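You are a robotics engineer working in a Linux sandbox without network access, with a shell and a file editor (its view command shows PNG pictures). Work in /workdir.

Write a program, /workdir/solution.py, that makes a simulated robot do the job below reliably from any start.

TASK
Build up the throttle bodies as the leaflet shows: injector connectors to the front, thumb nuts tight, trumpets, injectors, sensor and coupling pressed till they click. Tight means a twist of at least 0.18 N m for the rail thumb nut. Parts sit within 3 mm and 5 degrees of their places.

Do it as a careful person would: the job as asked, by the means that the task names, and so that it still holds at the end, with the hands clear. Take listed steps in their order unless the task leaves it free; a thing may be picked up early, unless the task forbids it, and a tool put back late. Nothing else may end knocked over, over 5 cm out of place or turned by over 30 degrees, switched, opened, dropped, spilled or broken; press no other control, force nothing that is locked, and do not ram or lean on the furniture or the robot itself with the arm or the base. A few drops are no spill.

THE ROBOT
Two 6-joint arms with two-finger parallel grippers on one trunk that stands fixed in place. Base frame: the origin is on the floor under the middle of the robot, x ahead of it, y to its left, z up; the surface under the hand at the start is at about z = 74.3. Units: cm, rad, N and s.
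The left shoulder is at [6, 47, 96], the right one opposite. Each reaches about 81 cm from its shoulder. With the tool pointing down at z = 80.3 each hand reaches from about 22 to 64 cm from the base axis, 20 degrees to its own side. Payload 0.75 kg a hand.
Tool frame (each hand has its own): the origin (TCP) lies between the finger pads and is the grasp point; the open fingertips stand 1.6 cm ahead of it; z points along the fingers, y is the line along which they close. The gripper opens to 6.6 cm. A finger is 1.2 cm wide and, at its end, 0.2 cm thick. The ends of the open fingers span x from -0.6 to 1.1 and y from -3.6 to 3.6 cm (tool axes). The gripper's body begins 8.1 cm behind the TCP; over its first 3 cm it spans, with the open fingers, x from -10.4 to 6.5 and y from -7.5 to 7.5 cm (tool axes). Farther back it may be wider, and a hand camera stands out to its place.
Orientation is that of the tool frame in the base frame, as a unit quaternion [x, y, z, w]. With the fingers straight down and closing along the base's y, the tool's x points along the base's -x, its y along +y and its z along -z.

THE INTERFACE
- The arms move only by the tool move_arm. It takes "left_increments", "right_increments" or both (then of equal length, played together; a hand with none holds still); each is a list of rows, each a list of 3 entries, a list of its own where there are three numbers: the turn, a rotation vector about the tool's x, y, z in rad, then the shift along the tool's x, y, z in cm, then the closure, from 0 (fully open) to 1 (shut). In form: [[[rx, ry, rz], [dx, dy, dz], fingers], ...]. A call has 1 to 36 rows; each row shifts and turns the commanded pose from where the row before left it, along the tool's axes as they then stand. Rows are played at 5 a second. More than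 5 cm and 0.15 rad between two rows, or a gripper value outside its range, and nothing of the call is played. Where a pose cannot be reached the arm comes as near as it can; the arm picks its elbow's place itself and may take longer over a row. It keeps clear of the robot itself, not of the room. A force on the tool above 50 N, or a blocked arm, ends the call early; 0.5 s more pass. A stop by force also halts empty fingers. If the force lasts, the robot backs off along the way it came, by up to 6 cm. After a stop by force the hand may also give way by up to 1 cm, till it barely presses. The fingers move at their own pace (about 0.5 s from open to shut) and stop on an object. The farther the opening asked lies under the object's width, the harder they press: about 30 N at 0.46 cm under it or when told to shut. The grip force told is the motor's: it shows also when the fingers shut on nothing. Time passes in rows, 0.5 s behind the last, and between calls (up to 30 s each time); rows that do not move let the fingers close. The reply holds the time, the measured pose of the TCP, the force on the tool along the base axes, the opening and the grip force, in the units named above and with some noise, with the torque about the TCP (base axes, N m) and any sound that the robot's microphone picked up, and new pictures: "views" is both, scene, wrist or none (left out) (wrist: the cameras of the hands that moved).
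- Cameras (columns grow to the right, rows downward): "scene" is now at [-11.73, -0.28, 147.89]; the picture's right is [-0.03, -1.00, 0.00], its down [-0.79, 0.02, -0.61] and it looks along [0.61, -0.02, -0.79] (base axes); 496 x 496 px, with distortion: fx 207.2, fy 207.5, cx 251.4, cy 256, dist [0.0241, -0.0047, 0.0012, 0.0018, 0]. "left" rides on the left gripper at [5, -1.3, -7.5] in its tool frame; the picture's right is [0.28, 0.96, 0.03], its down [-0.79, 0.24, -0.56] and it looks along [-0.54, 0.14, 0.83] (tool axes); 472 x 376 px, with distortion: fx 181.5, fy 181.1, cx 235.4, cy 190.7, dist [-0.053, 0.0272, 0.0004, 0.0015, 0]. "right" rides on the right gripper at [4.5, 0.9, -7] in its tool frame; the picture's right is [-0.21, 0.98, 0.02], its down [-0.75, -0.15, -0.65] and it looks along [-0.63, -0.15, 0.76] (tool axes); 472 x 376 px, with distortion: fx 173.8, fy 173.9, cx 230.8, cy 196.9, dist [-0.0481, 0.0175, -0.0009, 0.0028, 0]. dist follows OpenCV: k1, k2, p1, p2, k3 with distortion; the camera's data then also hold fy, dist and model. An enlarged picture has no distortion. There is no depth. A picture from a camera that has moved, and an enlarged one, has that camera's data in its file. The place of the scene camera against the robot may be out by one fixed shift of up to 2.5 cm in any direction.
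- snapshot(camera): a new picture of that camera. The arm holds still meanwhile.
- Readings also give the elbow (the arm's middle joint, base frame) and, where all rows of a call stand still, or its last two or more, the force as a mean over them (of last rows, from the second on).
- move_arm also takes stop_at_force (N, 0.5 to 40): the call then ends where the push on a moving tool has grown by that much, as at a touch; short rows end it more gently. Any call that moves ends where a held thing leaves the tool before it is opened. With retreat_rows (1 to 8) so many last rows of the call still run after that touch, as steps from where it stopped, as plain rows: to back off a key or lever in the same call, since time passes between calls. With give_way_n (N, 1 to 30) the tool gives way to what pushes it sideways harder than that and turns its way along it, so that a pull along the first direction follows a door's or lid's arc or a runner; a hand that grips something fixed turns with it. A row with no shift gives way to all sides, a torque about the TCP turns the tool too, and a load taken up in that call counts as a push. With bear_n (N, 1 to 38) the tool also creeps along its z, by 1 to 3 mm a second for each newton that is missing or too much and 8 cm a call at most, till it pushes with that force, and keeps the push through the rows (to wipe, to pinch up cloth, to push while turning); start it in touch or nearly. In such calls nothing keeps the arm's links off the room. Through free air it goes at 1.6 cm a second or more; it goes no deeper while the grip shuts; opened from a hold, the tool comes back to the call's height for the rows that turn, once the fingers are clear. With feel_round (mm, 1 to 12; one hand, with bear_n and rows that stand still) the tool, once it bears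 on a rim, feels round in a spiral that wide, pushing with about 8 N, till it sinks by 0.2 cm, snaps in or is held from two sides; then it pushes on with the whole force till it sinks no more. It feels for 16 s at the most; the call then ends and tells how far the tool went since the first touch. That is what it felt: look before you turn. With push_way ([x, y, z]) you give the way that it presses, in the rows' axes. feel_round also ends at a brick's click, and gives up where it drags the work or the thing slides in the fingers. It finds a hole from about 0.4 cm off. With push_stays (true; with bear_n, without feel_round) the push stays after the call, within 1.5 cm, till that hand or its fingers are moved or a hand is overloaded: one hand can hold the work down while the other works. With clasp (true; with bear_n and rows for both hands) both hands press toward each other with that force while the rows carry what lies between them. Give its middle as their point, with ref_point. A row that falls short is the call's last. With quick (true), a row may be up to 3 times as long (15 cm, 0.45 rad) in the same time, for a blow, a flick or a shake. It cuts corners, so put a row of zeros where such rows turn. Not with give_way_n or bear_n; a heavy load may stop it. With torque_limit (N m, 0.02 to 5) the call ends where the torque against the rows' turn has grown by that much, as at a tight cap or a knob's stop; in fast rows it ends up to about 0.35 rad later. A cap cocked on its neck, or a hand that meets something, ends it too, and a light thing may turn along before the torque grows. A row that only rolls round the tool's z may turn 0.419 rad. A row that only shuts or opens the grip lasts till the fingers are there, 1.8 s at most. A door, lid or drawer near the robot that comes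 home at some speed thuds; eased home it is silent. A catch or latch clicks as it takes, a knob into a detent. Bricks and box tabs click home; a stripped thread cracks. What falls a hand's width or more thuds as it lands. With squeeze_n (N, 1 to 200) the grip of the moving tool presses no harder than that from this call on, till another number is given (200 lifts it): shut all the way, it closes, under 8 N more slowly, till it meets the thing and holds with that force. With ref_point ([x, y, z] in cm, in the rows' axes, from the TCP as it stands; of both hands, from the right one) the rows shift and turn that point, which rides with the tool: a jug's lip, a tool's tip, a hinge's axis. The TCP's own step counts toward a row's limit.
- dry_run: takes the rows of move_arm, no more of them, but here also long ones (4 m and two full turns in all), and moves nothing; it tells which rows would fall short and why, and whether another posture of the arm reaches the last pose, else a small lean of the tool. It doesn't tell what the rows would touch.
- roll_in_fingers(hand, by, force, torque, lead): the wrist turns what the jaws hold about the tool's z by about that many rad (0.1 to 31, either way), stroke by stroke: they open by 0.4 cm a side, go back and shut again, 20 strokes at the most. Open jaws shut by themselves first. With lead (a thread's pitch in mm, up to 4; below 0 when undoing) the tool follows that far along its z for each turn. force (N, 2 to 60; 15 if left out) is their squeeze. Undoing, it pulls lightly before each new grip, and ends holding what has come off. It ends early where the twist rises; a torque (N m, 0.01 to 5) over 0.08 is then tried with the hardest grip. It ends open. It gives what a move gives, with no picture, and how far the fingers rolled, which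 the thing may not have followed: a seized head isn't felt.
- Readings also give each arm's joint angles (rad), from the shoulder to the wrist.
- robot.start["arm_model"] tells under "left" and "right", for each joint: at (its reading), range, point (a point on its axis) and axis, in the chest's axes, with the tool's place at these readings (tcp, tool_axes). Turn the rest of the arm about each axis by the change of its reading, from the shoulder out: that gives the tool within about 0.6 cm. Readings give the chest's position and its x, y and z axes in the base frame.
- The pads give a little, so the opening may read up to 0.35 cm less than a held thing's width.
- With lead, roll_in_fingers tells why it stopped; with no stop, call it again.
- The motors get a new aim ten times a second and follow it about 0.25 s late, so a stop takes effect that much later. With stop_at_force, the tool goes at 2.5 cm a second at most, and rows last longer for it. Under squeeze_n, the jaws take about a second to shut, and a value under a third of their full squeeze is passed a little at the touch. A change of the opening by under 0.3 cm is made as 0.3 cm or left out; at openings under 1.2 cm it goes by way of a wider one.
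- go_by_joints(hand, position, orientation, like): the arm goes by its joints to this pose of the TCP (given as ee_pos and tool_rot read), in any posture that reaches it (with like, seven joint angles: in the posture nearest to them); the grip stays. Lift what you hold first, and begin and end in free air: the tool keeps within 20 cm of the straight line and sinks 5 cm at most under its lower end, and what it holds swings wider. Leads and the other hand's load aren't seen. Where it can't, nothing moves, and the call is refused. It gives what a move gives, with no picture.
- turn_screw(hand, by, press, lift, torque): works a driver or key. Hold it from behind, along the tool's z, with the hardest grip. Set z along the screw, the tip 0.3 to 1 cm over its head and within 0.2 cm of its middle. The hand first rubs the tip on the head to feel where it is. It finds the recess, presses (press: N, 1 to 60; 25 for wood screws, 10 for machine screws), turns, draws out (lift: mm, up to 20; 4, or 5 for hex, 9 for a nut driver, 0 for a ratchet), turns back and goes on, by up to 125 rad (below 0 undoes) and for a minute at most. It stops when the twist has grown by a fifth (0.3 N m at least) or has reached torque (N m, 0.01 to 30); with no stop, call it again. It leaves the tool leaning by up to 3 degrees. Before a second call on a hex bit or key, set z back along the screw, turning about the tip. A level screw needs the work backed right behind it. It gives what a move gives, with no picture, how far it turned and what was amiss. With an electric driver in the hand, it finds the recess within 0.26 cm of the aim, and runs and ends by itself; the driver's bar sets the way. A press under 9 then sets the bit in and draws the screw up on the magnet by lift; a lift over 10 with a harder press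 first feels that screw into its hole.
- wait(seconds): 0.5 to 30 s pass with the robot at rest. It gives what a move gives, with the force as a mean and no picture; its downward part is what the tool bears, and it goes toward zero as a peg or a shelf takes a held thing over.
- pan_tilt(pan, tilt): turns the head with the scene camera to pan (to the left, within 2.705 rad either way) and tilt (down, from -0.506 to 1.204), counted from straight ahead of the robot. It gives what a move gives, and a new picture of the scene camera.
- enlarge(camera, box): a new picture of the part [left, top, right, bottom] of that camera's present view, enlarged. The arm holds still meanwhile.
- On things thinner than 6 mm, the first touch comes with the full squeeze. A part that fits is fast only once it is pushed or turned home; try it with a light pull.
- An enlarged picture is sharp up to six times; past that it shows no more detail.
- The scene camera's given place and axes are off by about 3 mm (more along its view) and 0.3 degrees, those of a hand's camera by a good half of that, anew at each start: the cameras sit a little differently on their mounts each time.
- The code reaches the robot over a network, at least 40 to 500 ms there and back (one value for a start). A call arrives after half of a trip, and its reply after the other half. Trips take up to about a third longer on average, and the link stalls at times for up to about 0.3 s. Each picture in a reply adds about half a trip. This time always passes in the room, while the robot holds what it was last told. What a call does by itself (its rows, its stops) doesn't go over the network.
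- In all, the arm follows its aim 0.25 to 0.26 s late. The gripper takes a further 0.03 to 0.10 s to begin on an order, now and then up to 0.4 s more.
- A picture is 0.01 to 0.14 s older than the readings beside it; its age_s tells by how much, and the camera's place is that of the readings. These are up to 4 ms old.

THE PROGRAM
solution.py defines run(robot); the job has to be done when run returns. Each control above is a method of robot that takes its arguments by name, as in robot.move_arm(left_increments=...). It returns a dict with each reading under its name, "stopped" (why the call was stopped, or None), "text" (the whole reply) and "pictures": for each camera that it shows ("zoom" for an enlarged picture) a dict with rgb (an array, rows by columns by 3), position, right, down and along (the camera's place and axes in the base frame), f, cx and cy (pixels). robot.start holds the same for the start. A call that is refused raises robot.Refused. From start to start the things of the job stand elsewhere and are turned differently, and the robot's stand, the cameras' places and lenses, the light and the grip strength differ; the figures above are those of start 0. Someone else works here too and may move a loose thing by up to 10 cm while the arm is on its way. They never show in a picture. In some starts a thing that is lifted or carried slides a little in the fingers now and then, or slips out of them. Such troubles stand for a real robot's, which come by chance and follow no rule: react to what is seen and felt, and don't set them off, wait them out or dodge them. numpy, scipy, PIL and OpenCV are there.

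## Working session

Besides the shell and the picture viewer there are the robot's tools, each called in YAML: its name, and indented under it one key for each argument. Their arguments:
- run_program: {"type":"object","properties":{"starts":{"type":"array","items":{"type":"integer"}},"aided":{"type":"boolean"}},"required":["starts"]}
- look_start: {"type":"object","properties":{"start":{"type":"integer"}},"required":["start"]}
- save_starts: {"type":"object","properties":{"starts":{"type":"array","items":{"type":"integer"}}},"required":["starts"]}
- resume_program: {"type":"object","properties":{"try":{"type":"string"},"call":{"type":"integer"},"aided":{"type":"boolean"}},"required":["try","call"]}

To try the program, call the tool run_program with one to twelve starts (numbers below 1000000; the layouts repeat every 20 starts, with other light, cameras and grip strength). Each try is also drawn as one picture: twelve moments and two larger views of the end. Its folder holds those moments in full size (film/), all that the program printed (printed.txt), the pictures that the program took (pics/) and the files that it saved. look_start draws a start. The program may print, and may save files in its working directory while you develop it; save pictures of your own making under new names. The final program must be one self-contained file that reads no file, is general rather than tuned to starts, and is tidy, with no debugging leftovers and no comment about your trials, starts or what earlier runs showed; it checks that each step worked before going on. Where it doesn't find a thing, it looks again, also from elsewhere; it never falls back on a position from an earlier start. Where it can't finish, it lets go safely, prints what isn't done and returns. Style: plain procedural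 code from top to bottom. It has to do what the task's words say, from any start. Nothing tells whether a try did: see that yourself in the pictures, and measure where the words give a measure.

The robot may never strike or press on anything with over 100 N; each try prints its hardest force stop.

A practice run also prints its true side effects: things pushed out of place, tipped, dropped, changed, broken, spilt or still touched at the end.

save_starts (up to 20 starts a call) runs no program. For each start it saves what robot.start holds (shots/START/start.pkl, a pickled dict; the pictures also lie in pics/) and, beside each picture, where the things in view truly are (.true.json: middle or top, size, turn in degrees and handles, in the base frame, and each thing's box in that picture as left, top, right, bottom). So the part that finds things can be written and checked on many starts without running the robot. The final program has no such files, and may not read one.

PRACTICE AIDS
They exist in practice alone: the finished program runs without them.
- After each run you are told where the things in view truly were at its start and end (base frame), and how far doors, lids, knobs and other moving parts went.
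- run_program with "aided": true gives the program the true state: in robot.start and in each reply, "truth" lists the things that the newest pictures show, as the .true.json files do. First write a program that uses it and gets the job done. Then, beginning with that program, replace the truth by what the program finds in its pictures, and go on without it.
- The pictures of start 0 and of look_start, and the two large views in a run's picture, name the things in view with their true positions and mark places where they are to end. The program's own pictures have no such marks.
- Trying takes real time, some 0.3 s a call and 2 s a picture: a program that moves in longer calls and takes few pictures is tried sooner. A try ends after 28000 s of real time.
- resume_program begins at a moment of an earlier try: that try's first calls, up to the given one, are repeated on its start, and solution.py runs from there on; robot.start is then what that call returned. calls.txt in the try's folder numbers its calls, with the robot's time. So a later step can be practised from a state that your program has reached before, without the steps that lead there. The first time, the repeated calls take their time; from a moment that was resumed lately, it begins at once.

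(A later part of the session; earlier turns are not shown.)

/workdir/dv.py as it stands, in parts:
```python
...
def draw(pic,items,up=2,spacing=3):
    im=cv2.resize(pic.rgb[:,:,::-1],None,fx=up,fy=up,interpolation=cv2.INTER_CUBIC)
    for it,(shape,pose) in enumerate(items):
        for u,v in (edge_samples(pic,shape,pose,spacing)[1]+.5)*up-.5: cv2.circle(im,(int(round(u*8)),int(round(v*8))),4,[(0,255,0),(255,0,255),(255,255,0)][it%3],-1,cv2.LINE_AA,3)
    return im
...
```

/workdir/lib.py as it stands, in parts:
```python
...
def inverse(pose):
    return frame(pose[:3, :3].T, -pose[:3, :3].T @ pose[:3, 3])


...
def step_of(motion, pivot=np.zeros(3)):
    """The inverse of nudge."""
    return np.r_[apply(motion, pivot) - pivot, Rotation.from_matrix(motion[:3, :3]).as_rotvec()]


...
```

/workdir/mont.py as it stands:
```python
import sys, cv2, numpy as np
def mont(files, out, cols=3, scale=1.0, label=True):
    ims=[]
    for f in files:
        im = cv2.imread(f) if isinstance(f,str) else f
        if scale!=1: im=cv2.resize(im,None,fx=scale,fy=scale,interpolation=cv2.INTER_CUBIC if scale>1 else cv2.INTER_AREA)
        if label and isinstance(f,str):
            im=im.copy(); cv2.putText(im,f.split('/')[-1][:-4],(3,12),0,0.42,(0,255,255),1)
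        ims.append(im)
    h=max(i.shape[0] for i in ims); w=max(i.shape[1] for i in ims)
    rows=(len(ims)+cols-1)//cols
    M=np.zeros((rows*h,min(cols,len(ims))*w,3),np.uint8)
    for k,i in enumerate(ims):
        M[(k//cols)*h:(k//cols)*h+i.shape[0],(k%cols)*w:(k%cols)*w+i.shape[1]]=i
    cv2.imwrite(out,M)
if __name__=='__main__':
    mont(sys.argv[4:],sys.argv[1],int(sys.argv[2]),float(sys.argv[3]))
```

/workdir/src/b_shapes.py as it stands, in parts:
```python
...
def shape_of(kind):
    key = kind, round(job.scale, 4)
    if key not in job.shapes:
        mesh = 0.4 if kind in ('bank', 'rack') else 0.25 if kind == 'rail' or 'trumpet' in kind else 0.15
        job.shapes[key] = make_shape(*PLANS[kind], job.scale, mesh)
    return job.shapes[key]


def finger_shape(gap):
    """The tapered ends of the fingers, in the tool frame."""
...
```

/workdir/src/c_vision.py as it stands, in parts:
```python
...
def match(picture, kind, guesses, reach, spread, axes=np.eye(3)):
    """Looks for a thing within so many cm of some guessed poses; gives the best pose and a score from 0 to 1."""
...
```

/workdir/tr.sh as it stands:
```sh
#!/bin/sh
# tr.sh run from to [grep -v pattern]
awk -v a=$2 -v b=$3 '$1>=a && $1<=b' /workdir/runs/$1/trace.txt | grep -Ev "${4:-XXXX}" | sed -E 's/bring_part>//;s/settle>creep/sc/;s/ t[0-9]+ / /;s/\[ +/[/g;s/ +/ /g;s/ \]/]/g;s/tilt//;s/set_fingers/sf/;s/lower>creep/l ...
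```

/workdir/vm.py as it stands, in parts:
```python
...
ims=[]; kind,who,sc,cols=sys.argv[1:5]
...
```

```bash
cd /workdir && cat src/i_fit.py
```

```text
# ---------------------------------------------------------------- work on mounted parts

# Per part: the height above its foot at which the fingertips work on it, and their opening on the way there.
HOLDS = {'sensor': (3.55, 2.6), 'injector': (4.35, 2.4), 'rail': (4, 3), 'nut': (0.9, 3.8), 'coupling': (2.55, 2.4),
         'short trumpet': (4.0, 4.2), 'long trumpet': (6.2, 4.2)}


def hover(hand, pose):
    """Holds a hand open above a pose over the bank, with the other hand out of the way."""
    park(HANDS[hand == 'left'])
    job.arms[hand].closure = 1 - 5.5 / OPEN
    travel(hand, backed_off(hand, pose, 4.5 * UP))
    see_bank(hand)


def inspect(part, seat):
    """Holds the handier hand over a mounted part and sees how it sits; gives that hand and how it is to point."""
    (height, gap), spot, tree = HOLDS[part.kind], (job.bank.pose @ seat)[:3, 3], surroundings(part)
    tips = shift(*spot + height * job.scale * UP)
    options = [(hand, pointing(bearing(spot - SHOULDERS[hand]), lean * DEG, spin * DEG) @ shift(*-FINGERTIP))
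               for hand, lean, spin in product(HANDS, range(0, 41, 8), (0, -40, 40, -80, 80))]
    costs = [posture_cost(hand, tips @ axes, gap, tree, {}) + 20 * (1 + axes[2, 2]) + norm(spot - SHOULDERS[hand]) / 99
             for hand, axes in options]
    if min(costs) == np.inf:
        raise Trouble(f'no hand reaches the {part.kind}')
    hand, axes = options[np.argmin(costs)]
    hover(hand, tips @ axes)
    picture, home = close_up(hand, part, 1.2), job.bank.pose @ seat
    guesses = [frame(part.pose[:3, :3], apply(home, rise * UP)) for rise in (1.6, 0.8, 0)] + [part.pose]
    pose, score = match(picture, part.kind, guesses, 0.6, [0.07, 0.07, 0.7, 0.04, 0.04, 0.15])
    if score > SURE - 0.07:
        part.pose, part.seat = pose, inverse(job.bank.pose) @ pose
    elif not job.fastened:
        forget(part)
        raise Trouble(f'the {part.kind} is not on its seat')
    return hand, axes


def push_home(hand, axes, part, seat):
    """Presses a part home by its stem, or a trumpet by its bell. An injector is first turned to face the front."""
    arm, (height, gap), bell = job.arms[hand], HOLDS[part.kind], 'trumpet' in part.kind
    tips = shift(*apply(part.pose, height * job.scale * UP))
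    arm.closure = 1 - gap * job.scale / OPEN
    settle(hand, shift(z=0.5 if bell else 1.5) @ tips @ axes, within=0.1, slack=0.3)
    if bell:
        lower(hand, shift(z=-1) @ tips, axes)
    else:
        settle(hand, tips @ axes, within=0.1)
        set_fingers(hand, 0)
    if part.kind == 'injector':
        arm.load, arm.grasp = part, inverse(part.pose) @ tool_pose(hand)
        for _ in range(4):
            see_load(hand)
            error = bearing((inverse(job.bank.pose @ seat) @ part.pose)[:, 0])
            if abs(error) < 1.2 * DEG:
                break
            roll(hand, error)
    press(hand)
    draw_off(hand, gap - bell)


def over_neck(hand, seat, spin=0.0):
    """The tool's pose that has the wrist's axis in line with a neck and the fingertips level with its rim."""
    rim = apply(job.bank.pose @ seat, NECK * job.scale * UP)
    return shift(*rim) @ pointing(bearing(rim - SHOULDERS[hand]), 0, spin) @ shift(z=-FINGERTIP[2])


def neck_hands(seat):
    """The hands that reach a neck from straight above."""
    hands = [hand for hand in HANDS if reachable(hand, shift(z=1) @ over_neck(hand, seat))]
    if not hands:
        raise Trouble('no hand reaches the neck')
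    return hands


def sweep_ring(hand, pose):
    """Works a ring over its neck as a tyre lever would: the fingertips go round on the rim inside it."""
    settle(hand, shift(z=0.35) @ pose, within=0.1)
    set_fingers(hand, 3.3 * job.scale)
    lower(hand, pose, np.eye(4), -0.2)
    relax(hand)
    for angle in (-2.4, 2.4, 0):
        roll(hand, angle - read_joints(hand)[5], step=0.3)
    draw_off(hand, 2.2)


def place_ring(hand, seat):
    """Brings the held ring onto its neck."""
    ring = job.arms[hand].load
    travel(hand, backed_off(hand, over_neck(hand, seat), 2 * UP))
    see_bank(hand)
    see_load(hand)
    ring.seat = seat @ shift(z=NECK * job.scale)
    settle(hand, shift(z=1) @ over_neck(hand, seat), within=0.15, slack=0.3)
    sweep_ring(hand, over_neck(hand, seat))


def centre_ring(hand, offset, seat):
    """Reaches into a ring that lies askew on its neck, draws it to the middle and works it over the rim."""
    pose = over_neck(hand, seat)
    inside = shift(*np.clip(offset, -1.5, 1.5)) @ pose
    job.arms[hand].closure = 1 - PARTS['ring'].opening / OPEN
    glide(hand, backed_off(hand, inside, 3 * UP))
    settle(hand, shift(z=1.6) @ inside, within=0.2, slack=0.3)
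    settle(hand, shift(z=0.55) @ inside, within=0.3)
    sweep_ring(hand, pose)


def check_ring(ring, seat):
    """Tells whether a ring lies round its neck and clear of the rim. One that lies askew is worked on again."""
    hand = nearest_hand(centre_of(ring), neck_hands(seat))
    hover(hand, shift(z=1) @ over_neck(hand, seat))
    rim = apply(job.bank.pose @ seat, NECK * job.scale * UP)
    points = (np.vstack([rim] + rubber(zoom(hand, rim, 4.5), rim)) - rim)[:, :2]
    radii = norm(points, axis=1) / job.scale
    if np.sum(abs(radii - 1.65) < 0.15) > 15:
        centre_ring(hand, (points[radii < 4].min(0) + points[radii < 4].max(0)) / 2, seat)
        return False
    if np.sum(abs(radii - 2.3) < 0.4) < 150:
        forget(ring)
        raise Trouble('the ring is not on its neck')
    return True


def tighten(hand, seat):
    """Runs a nut down its stud stroke by stroke, and tells whether the twist has risen to well over 0.18 N m."""
    spot = apply(job.bank.pose @ seat, HOLDS['nut'][0] * UP)
    pose = shift(*spot) @ pointing(bearing(spot - SHOULDERS[hand]), 0, -2.5) @ shift(z=-FINGERTIP[2])
    if not reachable(hand, pose):
        raise Trouble('no hand reaches the nut from straight above')
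    job.arms[hand].closure = 1 - HOLDS['nut'][1] / OPEN
    follow(hand, [joints_for(hand, backed_off(hand, pose, 3.5 * UP))])
    settle(hand, shift(z=2.2) @ pose, np.zeros(3), within=0.15, slack=0.3)
    settle(hand, pose, np.zeros(3), within=0.1)
    running, gain = [], 0.0
    for _ in range(14):
        set_fingers(hand, 0)
        try:
            roll(hand, 2.2 - read_joints(hand)[5], step=0.25, torque_limit=0.12)
            running.append(twist(hand))
        except Trouble:
            if 'torque' not in str(job.reply['stopped']):
                raise
            for _ in range(12):
                gain = max(gain, twist(hand) - np.median(running[:5] or [0.07]))
                if gain > 0.28 or read_joints(hand)[5] > HIGHEST[5] - 0.1:
                    break
                roll(hand, 0.05)
            roll(hand, -0.04)
        set_fingers(hand, HOLDS['nut'][1])
        if gain > 0.28:
            break
        roll(hand, -2.5 - read_joints(hand)[5])
    glide(hand, shift(z=4) @ tool_pose(hand))
    anchor(hand)
    return gain > 0.2


# ---------------------------------------------------------------- drawing the bank within reach

WORK_SPOT = np.array([25.5, -4.5])  # from the point between the shoulders


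def bank_path(delay):
    """Poses from the bank's place to the work spot; with a delay it comes forward before it goes aside and turns."""
    goal = shift(*(shoulder('left') + shoulder('right'))[:2] / 2 + WORK_SPOT, job.table) @ turn(z=-np.pi / 2)
    step = step_of(goal @ inverse(job.bank.pose), job.bank.pose[:3, 3])
    count = int((norm(step[:3]) + 12 * abs(step[5])) * (1 + delay / 2) / 0.8) + 2
    return [nudge(step * np.r_[share, [share ** (1 + delay)] * 5], job.bank.pose[:3, 3]) @ job.bank.pose
            for share in np.linspace(0, 1, count)]


def first_leg(path):
    """A long way is cut into legs, between which the hands take hold afresh."""
    return path[:int(len(path) / np.ceil(len(path) / 26))]


def swept_by(path):
    """The points of the table that the bank's plate passes over."""
    plate = np.array(list(product(np.linspace(-15, 15, 31), np.linspace(-6, 6, 13), [0]))) * job.scale
    return np.vstack([apply(pose, plate)[:, :2] for pose in path])


def post_grips(hand, path, *left_out):
    """The tool poses in which a hand holds its post of the bank all along a path, closing along the pull; or None."""
    post = np.array([-np.sign(SHOULDERS[hand][1]) * STUD_X[0], RAIL_Y, 5.4]) * job.scale
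    tree, best = surroundings(*left_out), (np.inf, None)
    first, pull = bearing(apply(path[0], post) - SHOULDERS[hand]), unit(apply(path[-1], post) - apply(path[0], post))
    for offset, lean in product(range(-90, 91, 10), range(0, 57, 8)):
        axes = pointing(first + offset * DEG, lean * DEG)
        poses = [shift(*apply(pose, post)) @ axes @ shift(x=-0.2) for pose in path]
        cost = posture_cost(hand, poses[0], 3.4, tree, {}) + 4 - 4 * (axes[:3, 1] @ pull) ** 2 - 3 * axes[2, 2]
        free = deck_room(hand, apply(poses[-1], hand_shape(3.8).cloud)) > 1.5
        if cost < best[0] and free and all(reachable(hand, pose) for pose in poses):
            best = cost, poses
    return best[1]


def slide_bank(delay):
    """Slides the bank over the table by its two posts."""
    grasps_of = {hand: inverse(job.bank.pose) @ post_grips(hand, first_leg(bank_path(delay)))[0] for hand in HANDS}
    for hand, grasp in grasps_of.items():
        job.arms[hand].closure = 1 - 3.4 / OPEN
        travel(hand, backed_off(hand, job.bank.pose @ grasp, 4 * UP))
        see_bank(hand)
        settle(hand, job.bank.pose @ grasp, within=0.12, slack=0.4)
        set_fingers(hand, 0)
        if abs(finger_gap(hand) - 1.3) > 0.4:
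            raise Trouble("the fingers missed the bank's post")
    move_bank(level(job.bank.pose))
    path, rows = first_leg(bank_path(delay)), {}
    for hand in HANDS:
        tool = tool_pose(hand)
        poses = [frame(tool[:3, :3], (pose @ inverse(path[0]) @ tool)[:3, 3]) for pose in path[1:]]
        rows[hand] = rows_for(hand, aims_for(hand, [joints_for(hand, pose) for pose in poses]), 4)
    play(rows)
    relax(*HANDS)
    left, right = (tool_pose(hand)[:2, 3] for hand in HANDS)
    move_bank(shift(*(left + right) / 2, job.table) @ turn(z=bearing(right - left)) @ shift(y=-RAIL_Y * job.scale))
    for hand in HANDS:
        set_fingers(hand, 3.8)
        glide(hand, shift(z=7) @ tool_pose(hand))


def slide_plan():
    """A way to slide the bank past the rack: its delay, the points swept and the parts that lie in the way."""
    loose = loose_parts()
    for delay in (0, 1, 3):
        path = bank_path(delay)
        lane, end = cKDTree(swept_by(path[3:])), cKDTree(swept_by(path[-1:]))
        grips = {hand: post_grips(hand, first_leg(path)) or post_grips(hand, first_leg(path), *loose) for hand in HANDS}
        if not all(grips.values()):
            continue
        blockers = []
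        for thing in loose + things_of('rack'):
            cloud = apply(thing.pose, shape_of(thing.kind).cloud[::10])
            room = min(clearance(hand, pose, 3.8, cKDTree(cloud)) for hand in HANDS for pose in grips[hand][::3])
            if room < 0.5 or distance(lane, cloud[:, :2]) < 1.2 or distance(end, cloud[:, :2], 4) < 3.5:
                blockers.append(thing)
        if all(thing.kind != 'rack' for thing in blockers):
            hands = [apply(pose, hand_shape(3.8).cloud) for hand in HANDS for pose in grips[hand][::3]]
            return delay, [swept_by(path)] + [cloud[cloud[:, 2] < job.table + 8, :2] for cloud in hands], blockers
    raise Trouble('the bank cannot be drawn nearer')
```

```bash
cd /workdir && grep MARK runs/048_start251/trace.txt | tr '\n' ' '; grep -E 'rail|PRINT' runs/048_start251/trace.txt | grep -E 'SEE|PRINT|set_fingers' | sed -E 's/ t[0-9]+ / /;s/\[ +/[/g;s/ +/ /g' | cut -c1-120 | head -60
```

```text
54 MARK -2 177 MARK -1 224 MARK 0 279 MARK 1 336 MARK 2 429 MARK 3 737 MARK 4 58 SEE identify rail [39.1 17.2 74.6] up 1.0 q 0.9
59 SEE identify rail [73.9 -2.9 74.1] up -0.0 q 0.48
60 SEE identify rail [39.1 17.2 74.6] up 1.0 q 0.9
84 SEE see_loose l rail [-0.22 -0.66 -0.04 0.19 0.07 0.27] q 0.92
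91 SEE see_load l rail [0.05 0.02 0.16 0.1 -0.88 0.04] q 0.89
100 SEE shed_rail l rail [-0.06 -0.15 0.05 0.18 1.01 -0.04] q 0.91
100 SEE shed_rail l rail [-0.09 -0.11 -0.15 0.11 2.96 0.1 ] q 0.49
436 SEE see_loose l rail [0.03 -2.12 -0.6 90.02 -0.36 -0.58] q 0.8
436 PRINT Trying again: the rail lies on another face
448 SEE see_loose l rail [-0.11 0.15 -0.13 0.26 0.16 -0.14] q 0.93
457 SEE see_load l rail [0.04 -0.44 -0.15 0.47 -1.71 0.49] q 0.75
467 SEE shed_rail l rail [-0.05 -0.13 0.09 1.06 3.39 0.51] q 0.93
467 SEE shed_rail l rail [-0.12 -0. -0.12 0.58 1.96 0.59] q 0.75
474 SEE see_loose l rail [-0.07 -0.07 -0.04 0.34 0. 0.32] q 0.93
482 SEE see_load l rail [-0.12 -0.43 0.13 1.75 2.62 1.13] q 0.89
491 SEE shed_rail l rail [-0.01 -0.02 0.04 0.44 0.61 0.11] q 0.91
491 SEE shed_rail l rail [-0.12 0.03 -0.13 0.71 2.21 -0.1 ] q 0.76
498 SEE see_loose l rail [-0.06 0.03 -0.05 0.41 -0.11 0.09] q 0.93
505 SEE see_load l rail [-0.15 -0.53 0.19 -0.03 0.11 1.36] q 0.92
514 SEE shed_rail l rail [0.02 0.03 0.07 0.19 -0.23 -0.16] q 0.93
514 SEE shed_rail l rail [-0.06 0.05 -0.05 1.03 1.11 -0.69] q 0.75
521 SEE see_loose l rail [-0.03 0.09 -0.02 0.35 -0.11 -0.03] q 0.91
529 SEE see_load l rail [-0.18 -0.54 0.21 -0.28 -0.83 0.75] q 0.92
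538 SEE shed_rail l rail [0. -0.02 0.09 0.36 -0.1 -0.25] q 0.93
538 SEE shed_rail l rail [-0.04 -0. -0.08 0.47 0.63 -0.55] q 0.76
545 SEE see_loose l rail [-0.05 0.06 0.01 0.34 -0.1 -0.08] q 0.92
553 SEE see_load l rail [-0.15 -0.42 0.11 -0.13 -1.25 0.85] q 0.91
562 SEE shed_rail l rail [-0.04 -0.11 0.07 0.63 0.27 -0.28] q 0.93
562 SEE shed_rail l rail [-0.02 0.12 -0.07 1.22 0.91 -0.13] q 0.75
569 SEE see_loose l rail [-0.2 -0.05 0.22 0.38 -0.09 -0.26] q 0.92
575 SEE see_load l rail [-0.16 -0.46 -0.02 -0.06 -0.23 0.48] q 0.92
584 SEE shed_rail l rail [-0.01 -0.03 0.08 0.11 0.23 -0.41] q 0.92
584 SEE shed_rail l rail [-0.03 -0.01 -0.01 0.15 0.32 -0.18] q 0.76
591 SEE see_loose l rail [-0.17 0.05 0.21 0.38 -0.08 -0.35] q 0.92
599 SEE see_load l rail [-0.15 -0.42 0. -0.15 -0.69 0.72] q 0.92
608 SEE shed_rail l rail [-0.03 -0.08 0.06 0.16 -0.08 -0.06] q 0.9
608 SEE shed_rail l rail [-0.01 -0.05 -0.01 -0.19 -0.12 0.17] q 0.76
615 SEE see_loose l rail [-0.04 -0.02 -0.02 0.38 -0.13 0.04] q 0.91
622 SEE see_load l rail [-0.1 -0.27 0.17 0.58 -0.57 0.42] q 0.91
631 SEE shed_rail l rail [0.03 0.05 0.07 0.69 0.42 -0.12] q 0.91
631 SEE shed_rail l rail [-0.07 -0.05 -0.07 0.49 0.68 0.06] q 0.77
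638 SEE see_loose l rail [-0.03 0.11 -0.05 0.39 -0.11 -0.16] q 0.91
647 SEE see_load l rail [-0.12 -0.38 0.22 0.01 -0.22 0.87] q 0.91
656 SEE shed_rail l rail [0.02 0.02 0.07 0.82 0.08 -0.24] q 0.91
656 SEE shed_rail l rail [0.02 0.11 -0.01 0.85 0.23 -0.06] q 0.76
663 SEE see_loose l rail [-0. 0.09 -0.01 0.37 -0.12 -0.22] q 0.92
671 SEE see_load l rail [-0.14 -0.42 0.15 0.28 -0.16 0.76] q 0.91
680 SEE shed_rail l rail [0.04 0.06 0.08 0.46 -0.05 -0.54] q 0.91
680 SEE shed_rail l rail [-0.06 0.03 -0.07 0.77 1.47 -0.28] q 0.77
687 SEE see_loose l rail [-0.19 0.16 0.23 0.29 -0.05 -0.39] q 0.89
693 SEE see_load l rail [-0.14 -0.44 -0.09 -0.01 -0.9 0.87] q 0.91
702 SEE shed_rail l rail [0.01 0.01 0.09 0.46 0.34 -0.32] q 0.9
702 SEE shed_rail l rail [-0. 0.04 -0.04 0.25 0.25 0. ] q 0.76
709 SEE see_loose l rail [-0.04 0.08 -0.05 0.37 -0.11 -0.34] q 0.9
716 SEE see_load l rail [-0.12 -0.4 0.22 0.08 -0.14 0.42] q 0.9
725 SEE shed_rail l rail [0.08 0.11 0.08 0.58 0.06 -1.41] q 0.9
725 SEE shed_rail l rail [0.01 0.03 -0.04 0.54 -0.03 -0.8 ] q 0.73
732 SEE see_loose l rail [0.13 0.79 0.36 50.96 116.64 -126.6 ] q 0.8
732 PRINT Trying again: the rail lies on another face
```

```bash
cd /workdir && rm -f tmp/a.png; R=runs/048_start251; python3 mont.py tmp/a.png 4 0.8 $R/v0100.jpg $(ls $R/v0{1,2,3,4}??.jpg | while read f; do n=$((10#$(basename $f .jpg | tr -d v))); grep -q "^$n SEE bank_in" $R/trace.txt && echo $f; done | head -9) $R/v0436.jpg $R/v0467.jpg; ./tr.sh 048_start251 92 104; ./tr.sh 048_start251 336 436 'lower|creep' | grep -E 'SEE|EVENT' | head -30
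```

```text
92 set_aside>put_down>travel l rail p[-27.51 -18.17 2.56] [0.2 0.2] yaw90.8 F[3 0 2] gap1.8 g32.8 T0.07 
93 put_down>sc l rail p[-27.52 -18.22 0.85] [0. 0.3] yaw90.8 F[1 -2 1] gap1.8 g32.7 T0.07 
94 put_down>lo l rail p[-27.63 -18.16 0.54] [0.5 0.] yaw91.4 F[2 -1 2] gap1.8 g33.2 T0.04 
95 put_down>lo l rail p[-27.46 -18.19 0.18] [-0.1 0.3] yaw90.8 F[0 -1 3] gap1.8 g33.1 T-0.03 
96 put_down>lo l rail p[-27.47 -18.15 0.17] [-0.1 0.1] yaw91.0 F[-2 0 11] gap1.8 g33.5 T-0.02 
97 put_down>draw_off>relax l rail p[-27.47 -18.15 0.16] [-0.1 0.1] yaw91.0 F[-1 0 2] gap1.8 g32.7 T-0.01 
98 put_down>draw_off>sf l - p[-27.4 -20.09 0.57] [0.2 1.1] yaw-88.9 F[-1 1 -1] gap3.2 g0.0 T-0.05 
99 put_down>draw_off>creep l - p[-27.43 -20.1 4.15] [0.1 1.1] yaw-89.0 F[3 -3 -4] gap3.2 g0.0 T-0.03 
100 SEE shed_rail l rail [-0.06 -0.15 0.05 0.18 1.01 -0.04] q 0.91
100 SEE shed_rail l rail [-0.09 -0.11 -0.15 0.11 2.96 0.1] q 0.49
102 survey>park>travel l - p[-63.71 -17.13 27.46] [0.2 0.4] yaw-68.9 F[2 0 4] gap3.2 g0.0 T0.01 
336 SEE inspect r injector [0.07 -0.03 -1.6 0.08 -0.49 6.09] q 0.81
341 SEE bank_in s bank [0.18 -0.15 0.02 0. -0.01 -0.02] q 0.64
344 SEE see_loose l injector [-0.23 -0.06 -0.1 0.13 0.59 -1.47] q 0.75
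356 SEE see_load l injector [0.22 -0.33 0.09 0.89 2.1 46.21] q 0.74
358 SEE see_bank l bank [-0.22 -0.39 0.27 0.06 0.23 0.04] q 0.52
359 SEE see_load l injector [-0.32 -0.21 0.04 0.17 -0.09 -45.34] q 0.79
373 SEE see_bank r bank [0.07 0.52 0.26 -0.45 0.16 -0.16] q 0.66
374 SEE inspect r injector [0.11 0.03 -1.57 2.16 1.6 0.45] q 0.82
379 SEE see_loose l injector [-0.12 -0.73 0.24 0.33 0.4 -0.15] q 0.81
387 SEE see_load l injector [0.05 0.05 -0.07 -0.05 0.13 0.44] q 0.82
389 SEE see_bank l bank [-0.07 -0.54 0.28 -0.09 1.22 -0.02] q 0.62
390 SEE see_load l injector [-0.06 0.03 0.09 -0.81 0.13 -1.11] q 0.81
392 SEE see_bank l bank [0.11 0. 0.32 -0.07 0.92 -0.01] q 0.64
393 SEE see_load l injector [-0.01 0.01 0.08 0.31 0.3 0.43] q 0.81
405 SEE see_bank l bank [0.11 0.08 0.39 0.5 0.6 0.3] q 0.67
406 SEE inspect l injector [0.01 -0.04 -1.45 -0.75 0.07 2.39] q 0.83
412 SEE see_load l injector [-0.01 -0.02 -0.11 -0.08 -0.72 -0.53] q 0.81
414 SEE see_load l injector [-0.02 -0.01 -0.02 0.04 0.03 -0.05] q 0.81
419 EVENT move_arm {'heard': 'snap'} 
428 SEE see_bank r bank [0.08 0.48 0.23 -0.41 0.21 -0.24] q 0.65
429 SEE inspect r injector [0.03 0.1 -1.62 0.83 0.1 -2.27] q 0.85
434 SEE bank_in s bank [0.21 -0.12 0.02 0. -0. 0.08] q 0.64
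436 SEE see_loose l rail [0.03 -2.12 -0.6 90.02 -0.36 -0.58] q 0.8
```

View /workdir/tmp/a.png

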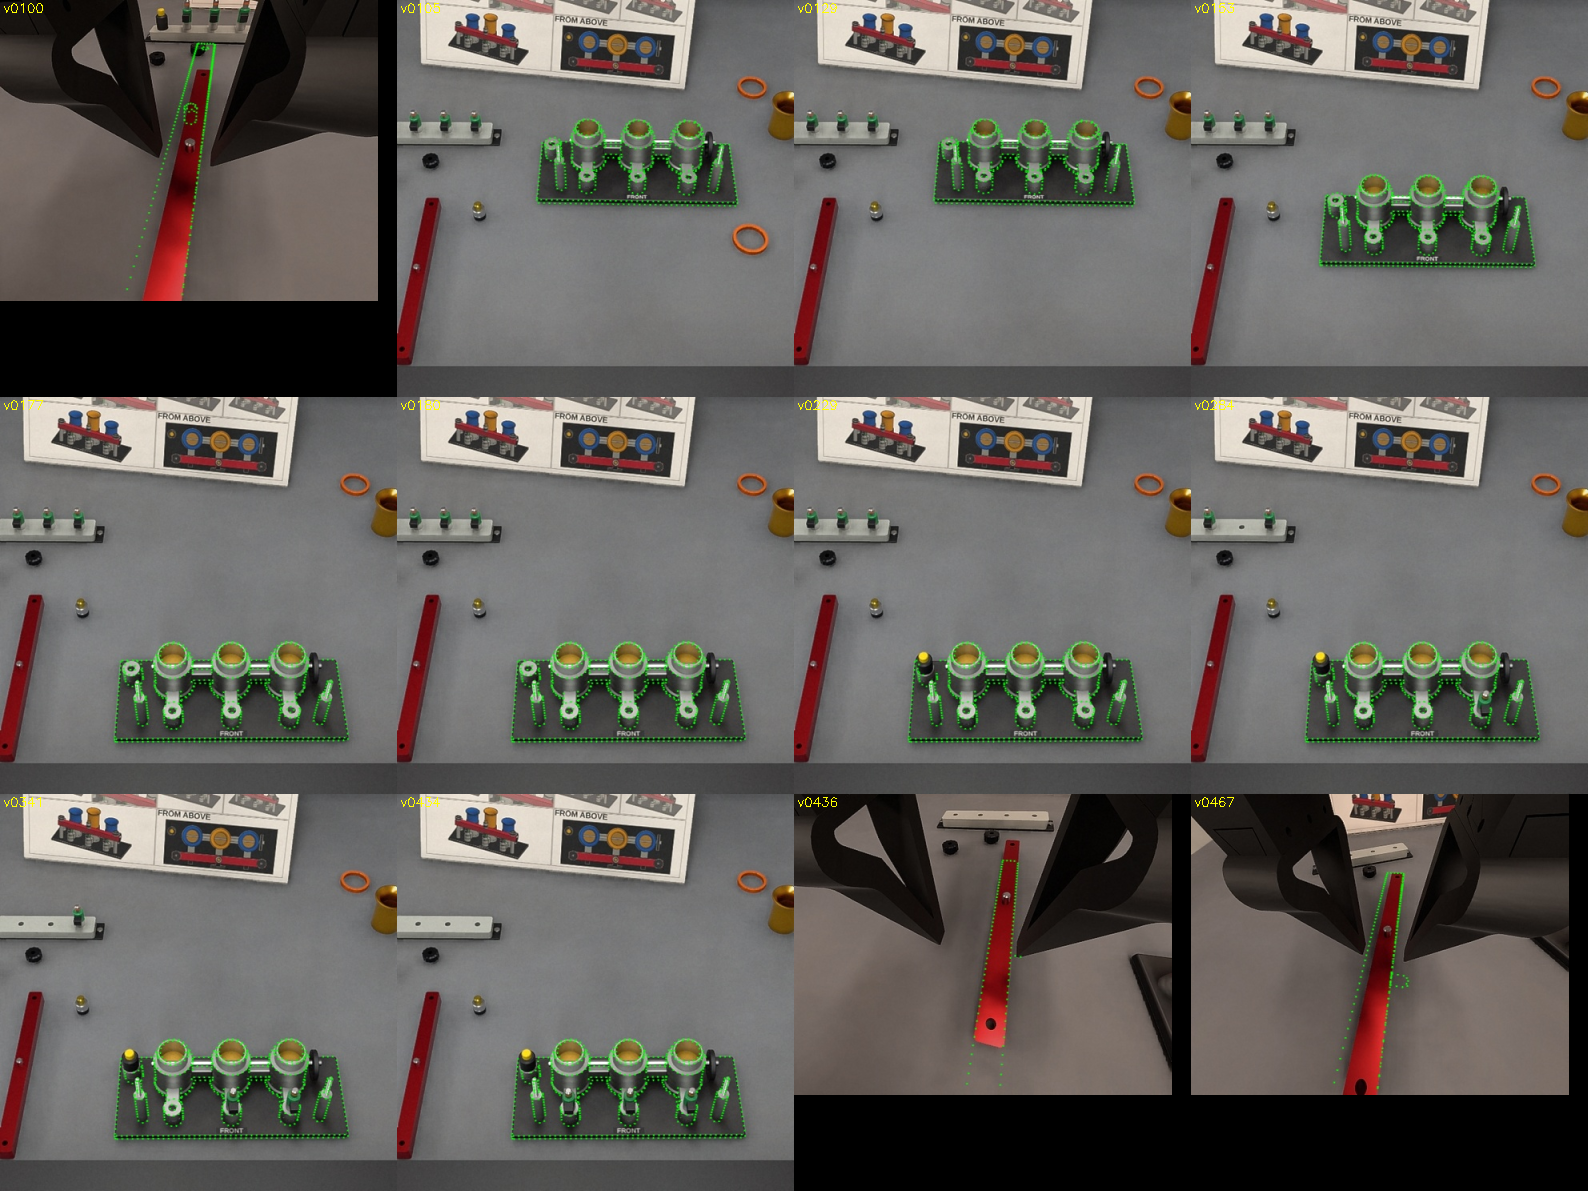

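```bash
cd /workdir && cat vm.py; cat > t60.py <<'E'
from dv import *
import sys
def load(run,n):
    r=pickle.load(open(f'runs/{run}/m{n:04d}.pkl','rb')); vars(job).update(scale=r.scale,greys=r.greys,shapes=getattr(job,'shapes',{}) if getattr(job,'scale',0)==r.scale else {})
    r.pic.screens=[(shape_of(k),p) for k,p in r.things]+([(finger_shape(r.gap-.1),r.tool)] if r.tool is not None else [])
    return r
if __name__=='__main__':
    r=load('048_start251',436); ims=[]
    for g in r.guesses[:3]:
        p,q=lib.match(r.pic,'rail',[g],*r.args[0]); print(step_of(p@inverse(g),g[:3,3])*[1,1,1,57,57,57],q)
        ims.append(draw(r.pic,[(shape_of('rail'),p),(shape_of('rail'),g)],1,7)[::-1,::-1])
    cv2.imwrite('tmp/a.png',np.hstack(ims))
E
rm -f tmp/a.png; python3 t60.py; grep -n "'rail'" -A3 src/b_shapes.py
```

```text
import cv2,sys
from mont import mont
# vm.py kind who,who scale cols run[:from:to]...
ims=[]; kind,who,sc,cols=sys.argv[1:5]
for a in sys.argv[5:]:
  run,lo,hi=(a.split(':')+[0,99999])[:3]
  for l in open(f'runs/{run}/trace.txt'):
    w=l.split()
    if w[1]=='SEE' and w[2]!='identify' and int(lo)<=int(w[0])<=int(hi) and kind in(w[4],w[5],'-') and (who=='-' or w[2] in who.split(',')):
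        im=cv2.resize(cv2.imread(f'runs/{run}/v{int(w[0]):04d}.jpg'),None,fx=float(sc),fy=float(sc),interpolation=cv2.INTER_AREA); cv2.putText(im,f'{run[-3:]} {w[0]} {w[2][-5:]} {w[-1]}',(2,12),0,.42,(0,255,255)); ims.append(im)
print(len(ims)); mont(ims,'tmp/a.png',int(cols))
[-0.02 -1.57 -0.07  0.01  0.17 -0.59] 0.6575635549349959
[-0.11 -1.56 -0.43  0.02  0.21 -0.59] 0.6701362097066073
[-0.02 -1.58  0.26 -0.    0.05 -0.54] 0.6406136128204105
83:    'rail': ([(0, 0, [(0.4, 2.0, 's'), (0.4, 3.1, 's'), (0.29, 3.2, 's'), (0, 3.2, 's')])]
84-             + [(x, 0, [(0.35, 2.01, 's'), (0, 2.01, 's')]) for x in STUD_X],
85-             [box((-12.78, 12.78), (-1, 1), (0, 2.0), 'r')]),
86-    'nut': ([(0, 0, [(0.33, 0, 'k'), (0.75, 0, 'k'), (0.75, 0.5, 'K'), (1.27, 0.5, 'k'), (1.27, 1.37, 'k'),
--
100:        mesh = 0.4 if kind in ('bank', 'rack') else 0.25 if kind == 'rail' or 'trumpet' in kind else 0.15
101-        job.shapes[key] = make_shape(*PLANS[kind], job.scale, mesh)
102-    return job.shapes[key]
103-
```

View /workdir/tmp/a.png

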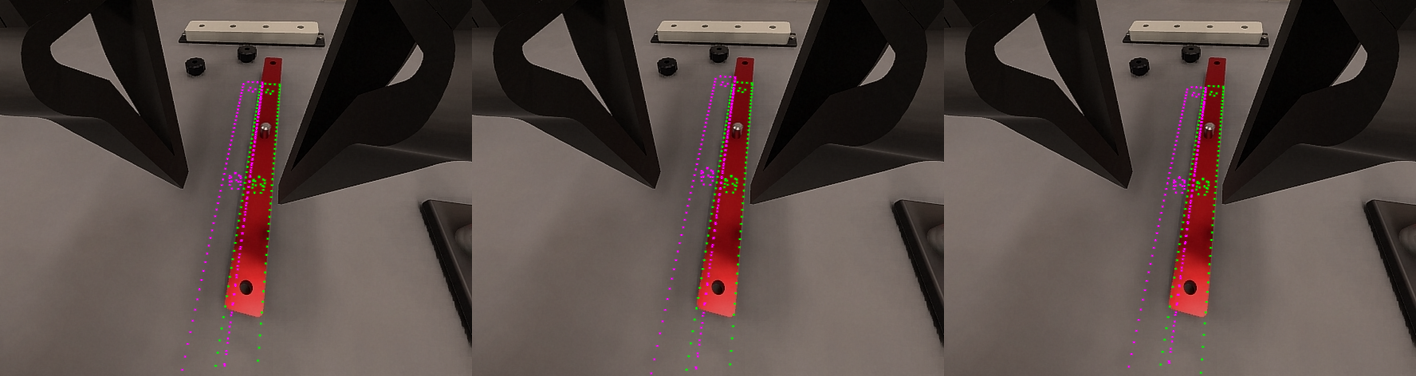

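```bash
cd /workdir && grep MARK runs/048_start245/trace.txt | tr '\n' ' '; ./tr.sh 048_start245 236 300 'identify' | cut -c1-115 | head -70; grep MARK runs/048_start249/trace.txt | tr '\n' ' '
```

```text
56 MARK -2 171 MARK -1 202 MARK 0 342 MARK 1 396 MARK 2 833 MARK 3 236 seek>lo l injector p[7.63 -3.14 3.38] [-2.9 -1.2] yaw0.0 F[0 0 7] gap1.37 g33.0 T0.02 
237 insert>seek>creep l injector p[6.84 -3.14 3.76] [-1.6 -0.4] yaw-0.1 F[2 -6 -5] gap1.37 g32.5 T-0.03 
238 seek>lo l injector p[6.88 -2.95 3.75] [-1.8 -0.9] yaw-0.0 F[0 2 3] gap1.37 g32.9 T0.01 
239 seek>lo l injector p[7.16 -3.08 3.5] [-2.3 -0.7] yaw0.0 F[1 -3 2] gap1.37 g33.3 T-0.01 
240 seek>lo l injector p[7.17 -3.07 3.41] [-2.2 -1.3] yaw-0.2 F[2 -5 5] gap1.37 g32.8 T0.05 
241 seek>lo l injector p[7.12 -3.11 3.4] [-2.1 -0.7] yaw-0.0 F[-1 7 9] gap1.37 g33.0 T0.0 
242 insert>seek>creep l injector p[6.88 -3.5 3.62] [-1.4 -0.6] yaw0.0 F[1 -1 -4] gap1.37 g33.1 T0.01 
243 seek>lo l injector p[7.21 -3.49 3.72] [-2.1 -0.7] yaw-0.2 F[-4 11 2] gap1.37 g32.7 T0.0 
244 seek>lo l injector p[7.44 -3.45 3.54] [-2.6 -0.6] yaw-0.3 F[-1 3 2] gap1.37 g32.6 T-0.03 
245 insert>seek>creep l injector p[7.47 -3.32 4.15] [-2.9 -0.9] yaw-0.2 F[1 -6 -4] gap1.37 g33.1 T0.04 
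246 seek>lo l injector p[7.28 -3.09 4.09] [-2.6 -0.6] yaw-0.2 F[-4 10 1] gap1.37 g32.7 T0.06 
247 seek>lo l injector p[7.03 -2.82 3.68] [-1.9 -1.3] yaw0.2 F[-3 11 1] gap1.37 g32.8 T-0.06 
248 seek>lo l injector p[7.35 -2.96 3.61] [-2.7 -1.] yaw0.1 F[0 2 2] gap1.37 g33.1 T0.02 
249 seek>lo l injector p[7.36 -3.02 3.38] [-2.6 -1.] yaw-0.0 F[0 2 1] gap1.37 g33.1 T-0.02 
250 seek>lo l injector p[7.35 -3.01 3.38] [-2.6 -1.1] yaw-0.4 F[-4 8 7] gap1.37 g32.9 T0.0 
251 seek>lo l injector p[7.35 -3. 3.37] [-2.6 -1.1] yaw-0.4 F[-1 5 7] gap1.37 g33.0 T0.04 
252 insert>seek>creep l injector p[6.94 -3.24 3.98] [-1.9 -0.6] yaw-0.1 F[2 -10 -2] gap1.37 g33.3 T-0.03 
253 seek>lo l injector p[6.94 -3.37 3.93] [-1.9 -0.4] yaw-0.1 F[0 1 2] gap1.37 g32.5 T-0.01 
254 seek>lo l injector p[7.02 -3.36 3.82] [-2. -0.4] yaw-0.1 F[-2 6 1] gap1.37 g33.2 T0.02 
255 seek>lo l injector p[6.94 -3.35 3.51] [-1.7 -0.6] yaw-0.0 F[-1 7 0] gap1.37 g32.7 T-0.03 
256 seek>lo l injector p[6.93 -3.34 3.4] [-1.7 -0.6] yaw-0.0 F[-3 8 3] gap1.37 g32.9 T-0.03 
257 seek>lo l injector p[7.12 -3.23 3.41] [-2. -1.] yaw-0.1 F[-3 8 5] gap1.37 g33.0 T0.01 
258 insert>seek>creep l injector p[7.4 -3.23 3.93] [-2.7 -0.8] yaw-0.1 F[3 -7 -3] gap1.37 g32.8 T-0.01 
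259 seek>lo l injector p[7.57 -3.4 3.83] [-2.7 -1.] yaw-0.0 F[-2 6 1] gap1.37 g32.7 T0.1 
260 seek>lo l injector p[7.5 -3.49 3.57] [-2.5 -0.8] yaw-0.1 F[1 1 2] gap1.37 g33.2 T0.01 
261 seek>lo l injector p[7.49 -3.42 3.4] [-2.6 -1.] yaw-0.2 F[2 -6 5] gap1.37 g32.4 T-0.02 
262 seek>lo l injector p[7.44 -3.43 3.39] [-2.5 -0.9] yaw-0.3 F[-6 12 4] gap1.37 g33.1 T0.0 
263 seek>lo l injector p[7.45 -3.45 3.39] [-2.6 -0.5] yaw-0.4 F[-5 8 6] gap1.37 g32.9 T0.02 
264 insert>seek>creep l injector p[7.08 -2.69 4.05] [-2.6 -1.] yaw0.2 F[4 -16 -2] gap1.37 g33.5 T0.02 
265 seek>lo l injector p[6.88 -2.75 3.96] [-2.1 -1.2] yaw0.2 F[0 -3 2] gap1.37 g32.8 T0.04 
266 seek>lo l injector p[6.87 -2.98 3.67] [-1.9 -0.9] yaw0.0 F[-4 10 1] gap1.37 g33.0 T0.0 
267 seek>lo l injector p[7.07 -3.01 3.43] [-2.3 -1.] yaw-0.1 F[-2 8 1] gap1.37 g33.5 T0.04 
268 seek>lo l injector p[7.14 -3.07 3.39] [-2.3 -0.9] yaw-0.5 F[-4 13 3] gap1.37 g33.3 T-0.03 
269 seek>lo l injector p[7.34 -3.03 3.37] [-2.9 -0.9] yaw-0.3 F[-1 4 5] gap1.37 g33.3 T-0.01 
270 insert>seek>creep l injector p[6.98 -3.39 3.89] [-2.1 -0.3] yaw0.3 F[1 0 -4] gap1.37 g33.2 T0.02 
271 seek>lo l injector p[7.26 -3.49 4.01] [-2.5 -0.6] yaw-0.0 F[-3 10 0] gap1.37 g33.3 T0.04 
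272 seek>lo l injector p[7.05 -3.53 3.59] [-1.8 -0.7] yaw-0.3 F[-4 12 -1] gap1.37 g33.4 T-0.01 
273 seek>lo l injector p[6.99 -3.54 3.4] [-1.6 -0.7] yaw-0.3 F[-2 8 2] gap1.37 g33.6 T-0.04 
274 seek>lo l injector p[6.94 -3.58 3.07] [-1.5 -0.6] yaw-0.3 F[-3 12 2] gap1.37 g33.0 T0.0 
275 seek>lo l injector p[6.99 -3.57 2.55] [-1.3 -0.5] yaw-0.1 F[-4 13 2] gap1.37 g33.2 T-0.01 
276 insert>draw_off>relax l injector p[7.09 -3.62 2.62] [-1.5 -0.4] yaw-0.1 F[2 -7 -2] gap1.37 g32.8 T-0.05 
277 insert>draw_off>sf l - p[7.23 -3.45 6.45] [14.8 9.6] yaw-149.8 F[3 -9 0] gap2.38 g0.1 T0.0 
278 insert>draw_off>creep l - p[6.82 -3.66 10.08] [15. 9.8] yaw-149.6 F[5 -14 -2] gap2.38 g0.1 T0.0 
280 hover>park>travel l - p[-63.31 5.49 25.14] [0.5 0.1] yaw-69.6 F[1 1 3] gap2.38 g0.1 T-0.01 
282 inspect>hover>travel r - p[7.31 -3.29 10.95] [-1.4 0.8] yaw8.6 F[2 1 3] gap5.47 g0.0 T-0.04 
283 SEE see_bank r bank [-0.11 0.39 0.15 -0.04 0.22 0.18] q 0.65
284 SEE inspect r injector [0.42 0.28 -1.93 2.91 -7.31 -52.37] q 0.22
284 SITS injector [7.3 -2.75 2.03] [-1.6 -6.9] -52.4
284 PRINT Trying again: the injector is not on its seat
286 recover>relax r - p[7.67 -3.38 11.05] [-1.9 1.1] yaw8.5 F[0 0 -1] gap5.47 g0.0 T0.01 
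287 recover>sf r - p[7.64 -3.36 11.06] [-2. 1.1] yaw8.5 F[3 4 0] gap6.59 g0.2 T0.02 
288 recover>glide r - p[7.55 -3.43 16.27] [-2.1 1.3] yaw8.5 F[-1 -1 -6] gap6.59 g0.0 T0.0 
291 survey>park>travel r - p[53.61 6.32 25.55] [-0.4 0.5] yaw-109.6 F[2 -1 4] gap6.59 g0.0 T0.01 
294 SEE bank_in s bank [0.4 0.14 0.02 -0.01 -0. -0.33] q 0.69
295 pick>grip>travel l - p[-29.09 24.69 9.51] [12.8 7.9] yaw-146.5 F[0 -1 2] gap4.46 g0.0 T-0.02 
296 SEE see_loose l injector [-0.69 0.17 -0.07 0.56 0.03 -1.16] q 0.76
297 grip>sc l - p[-28.91 24.21 7.52] [12.3 6.6] yaw-148.3 F[-4 2 1] gap2.38 g0.1 T0.04 
298 grip>sc l - p[-28.71 24.35 5.9] [12.6 6.6] yaw-148.2 F[-5 2 3] gap2.38 g0.1 T-0.04 
299 grip>sc l - p[-28.43 24.47 4.6] [12.6 6.9] yaw-148.3 F[-2 2 2] gap2.38 g0.0 T-0.05 
300 pick>grip>sf l - p[-28.39 24.61 4.76] [12.6 7.5] yaw-148.3 F[-3 2 7] gap0.72 g33.3 T-0.02 
54 MARK -2 176 MARK -1 220 MARK 0 304 MARK 1 361 MARK 2 674 MARK 3 
```

```bash
cd /workdir && rm -f tmp/a.png; python3 vm.py injector see_loose,see_load,inspect 0.6 6 048_start245:200:600 ; grep -E 'SEE (see_l|inspect)|PRINT|grip>set_f|EVENT' runs/048_start245/trace.txt | awk '$1>200 && $1<520' | sed -E 's/ t[0-9]+ / /;s/\[ +/[/g;s/ +/ /g' | cut -c1-120 | head -40
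```

```text
25
209 SEE see_loose l injector [-0.6 0.12 -0.16 0.68 0.25 -0.75] q 0.75
214 pick>grip>set_fingers l - p[-23.8 24.76 4.52] tilt[13.1 7.6] yaw-148.4 F[1 0 -1] gap1.37 g33.0 T0.02 
216 SEE see_load l injector [-0.01 0.04 0.14 -0.48 1.75 -0.61] q 0.76
219 SEE see_load l injector [-0.06 0.08 0.05 -0.1 -0.2 0.1 ] q 0.76
284 SEE inspect r injector [0.42 0.28 -1.93 2.91 -7.31 -52.37] q 0.22
284 PRINT Trying again: the injector is not on its seat
296 SEE see_loose l injector [-0.69 0.17 -0.07 0.56 0.03 -1.16] q 0.76
300 pick>grip>set_fingers l - p[-28.39 24.61 4.76] tilt[12.6 7.5] yaw-148.3 F[-3 2 7] gap0.72 g33.3 T-0.02 
302 SEE see_load l injector [0.12 -0.09 -0.04 0.3 0.36 -1.46] q 0.75
305 SEE see_load l injector [-0.05 0.1 0.14 -0.47 -0.03 -0.21] q 0.77
320 SEE inspect r injector [0.02 -0.06 -1.47 2.37 1.19 -0.92] q 0.73
331 SEE see_load r injector [-0.03 0.08 -0.18 -0.04 -2.11 -1.14] q 0.79
333 SEE see_load r injector [-0.01 0.01 0.05 0.48 0.24 1.58] q 0.8
335 EVENT move_arm {'heard': 'snap'} 
342 SEE inspect r injector [-0.01 0.04 -1.62 -0.03 0.18 1.98] q 0.78
349 SEE see_loose l injector [-0.83 0.29 0.07 0.5 0.02 -2.35] q 0.7
355 pick>grip>set_fingers l - p[-33.25 24.11 4.8 ] tilt[-1.2 -2. ] yaw-118.6 F[3 -1 -1] gap0.72 g33.2 T-0.02 
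357 SEE see_load l injector [-0.08 0.01 0.14 0.15 -0.4 -0.45] q 0.64
360 SEE see_load l injector [-0.01 -0.05 0.08 0.23 0.45 5.56] q 0.6
361 SEE see_load l injector [0.05 0. -0.03 0.39 0.63 0.49] q 0.65
377 SEE inspect r injector [0.07 0.06 -1.42 0.6 0.75 -3.27] q 0.78
384 SEE see_load r injector [0.08 0.07 -0.18 -0.86 -0.03 -0.11] q 0.65
386 SEE see_load r injector [0.03 -0.01 0.01 0.01 0.04 -0.31] q 0.66
389 EVENT move_arm {'heard': 'snap'} 
396 SEE inspect r injector [0.06 0.06 -1.62 -0.17 -0.08 0.11] q 0.79
424 SEE see_loose r injector [-0.87 1.22 -3.05 20.39 115.45 114.96] q 0.33
424 PRINT Trying again: the injector is not where it was
457 SEE see_loose r injector [-1.03 1.62 -2.67 -18.5 102.56 89.17] q 0.33
457 PRINT Trying again: the injector is not where it was
489 SEE see_loose r injector [0.52 -0.14 -0.62 0.01 0. 14.6 ] q 0.36
489 PRINT Trying again: the injector is not where it was
```

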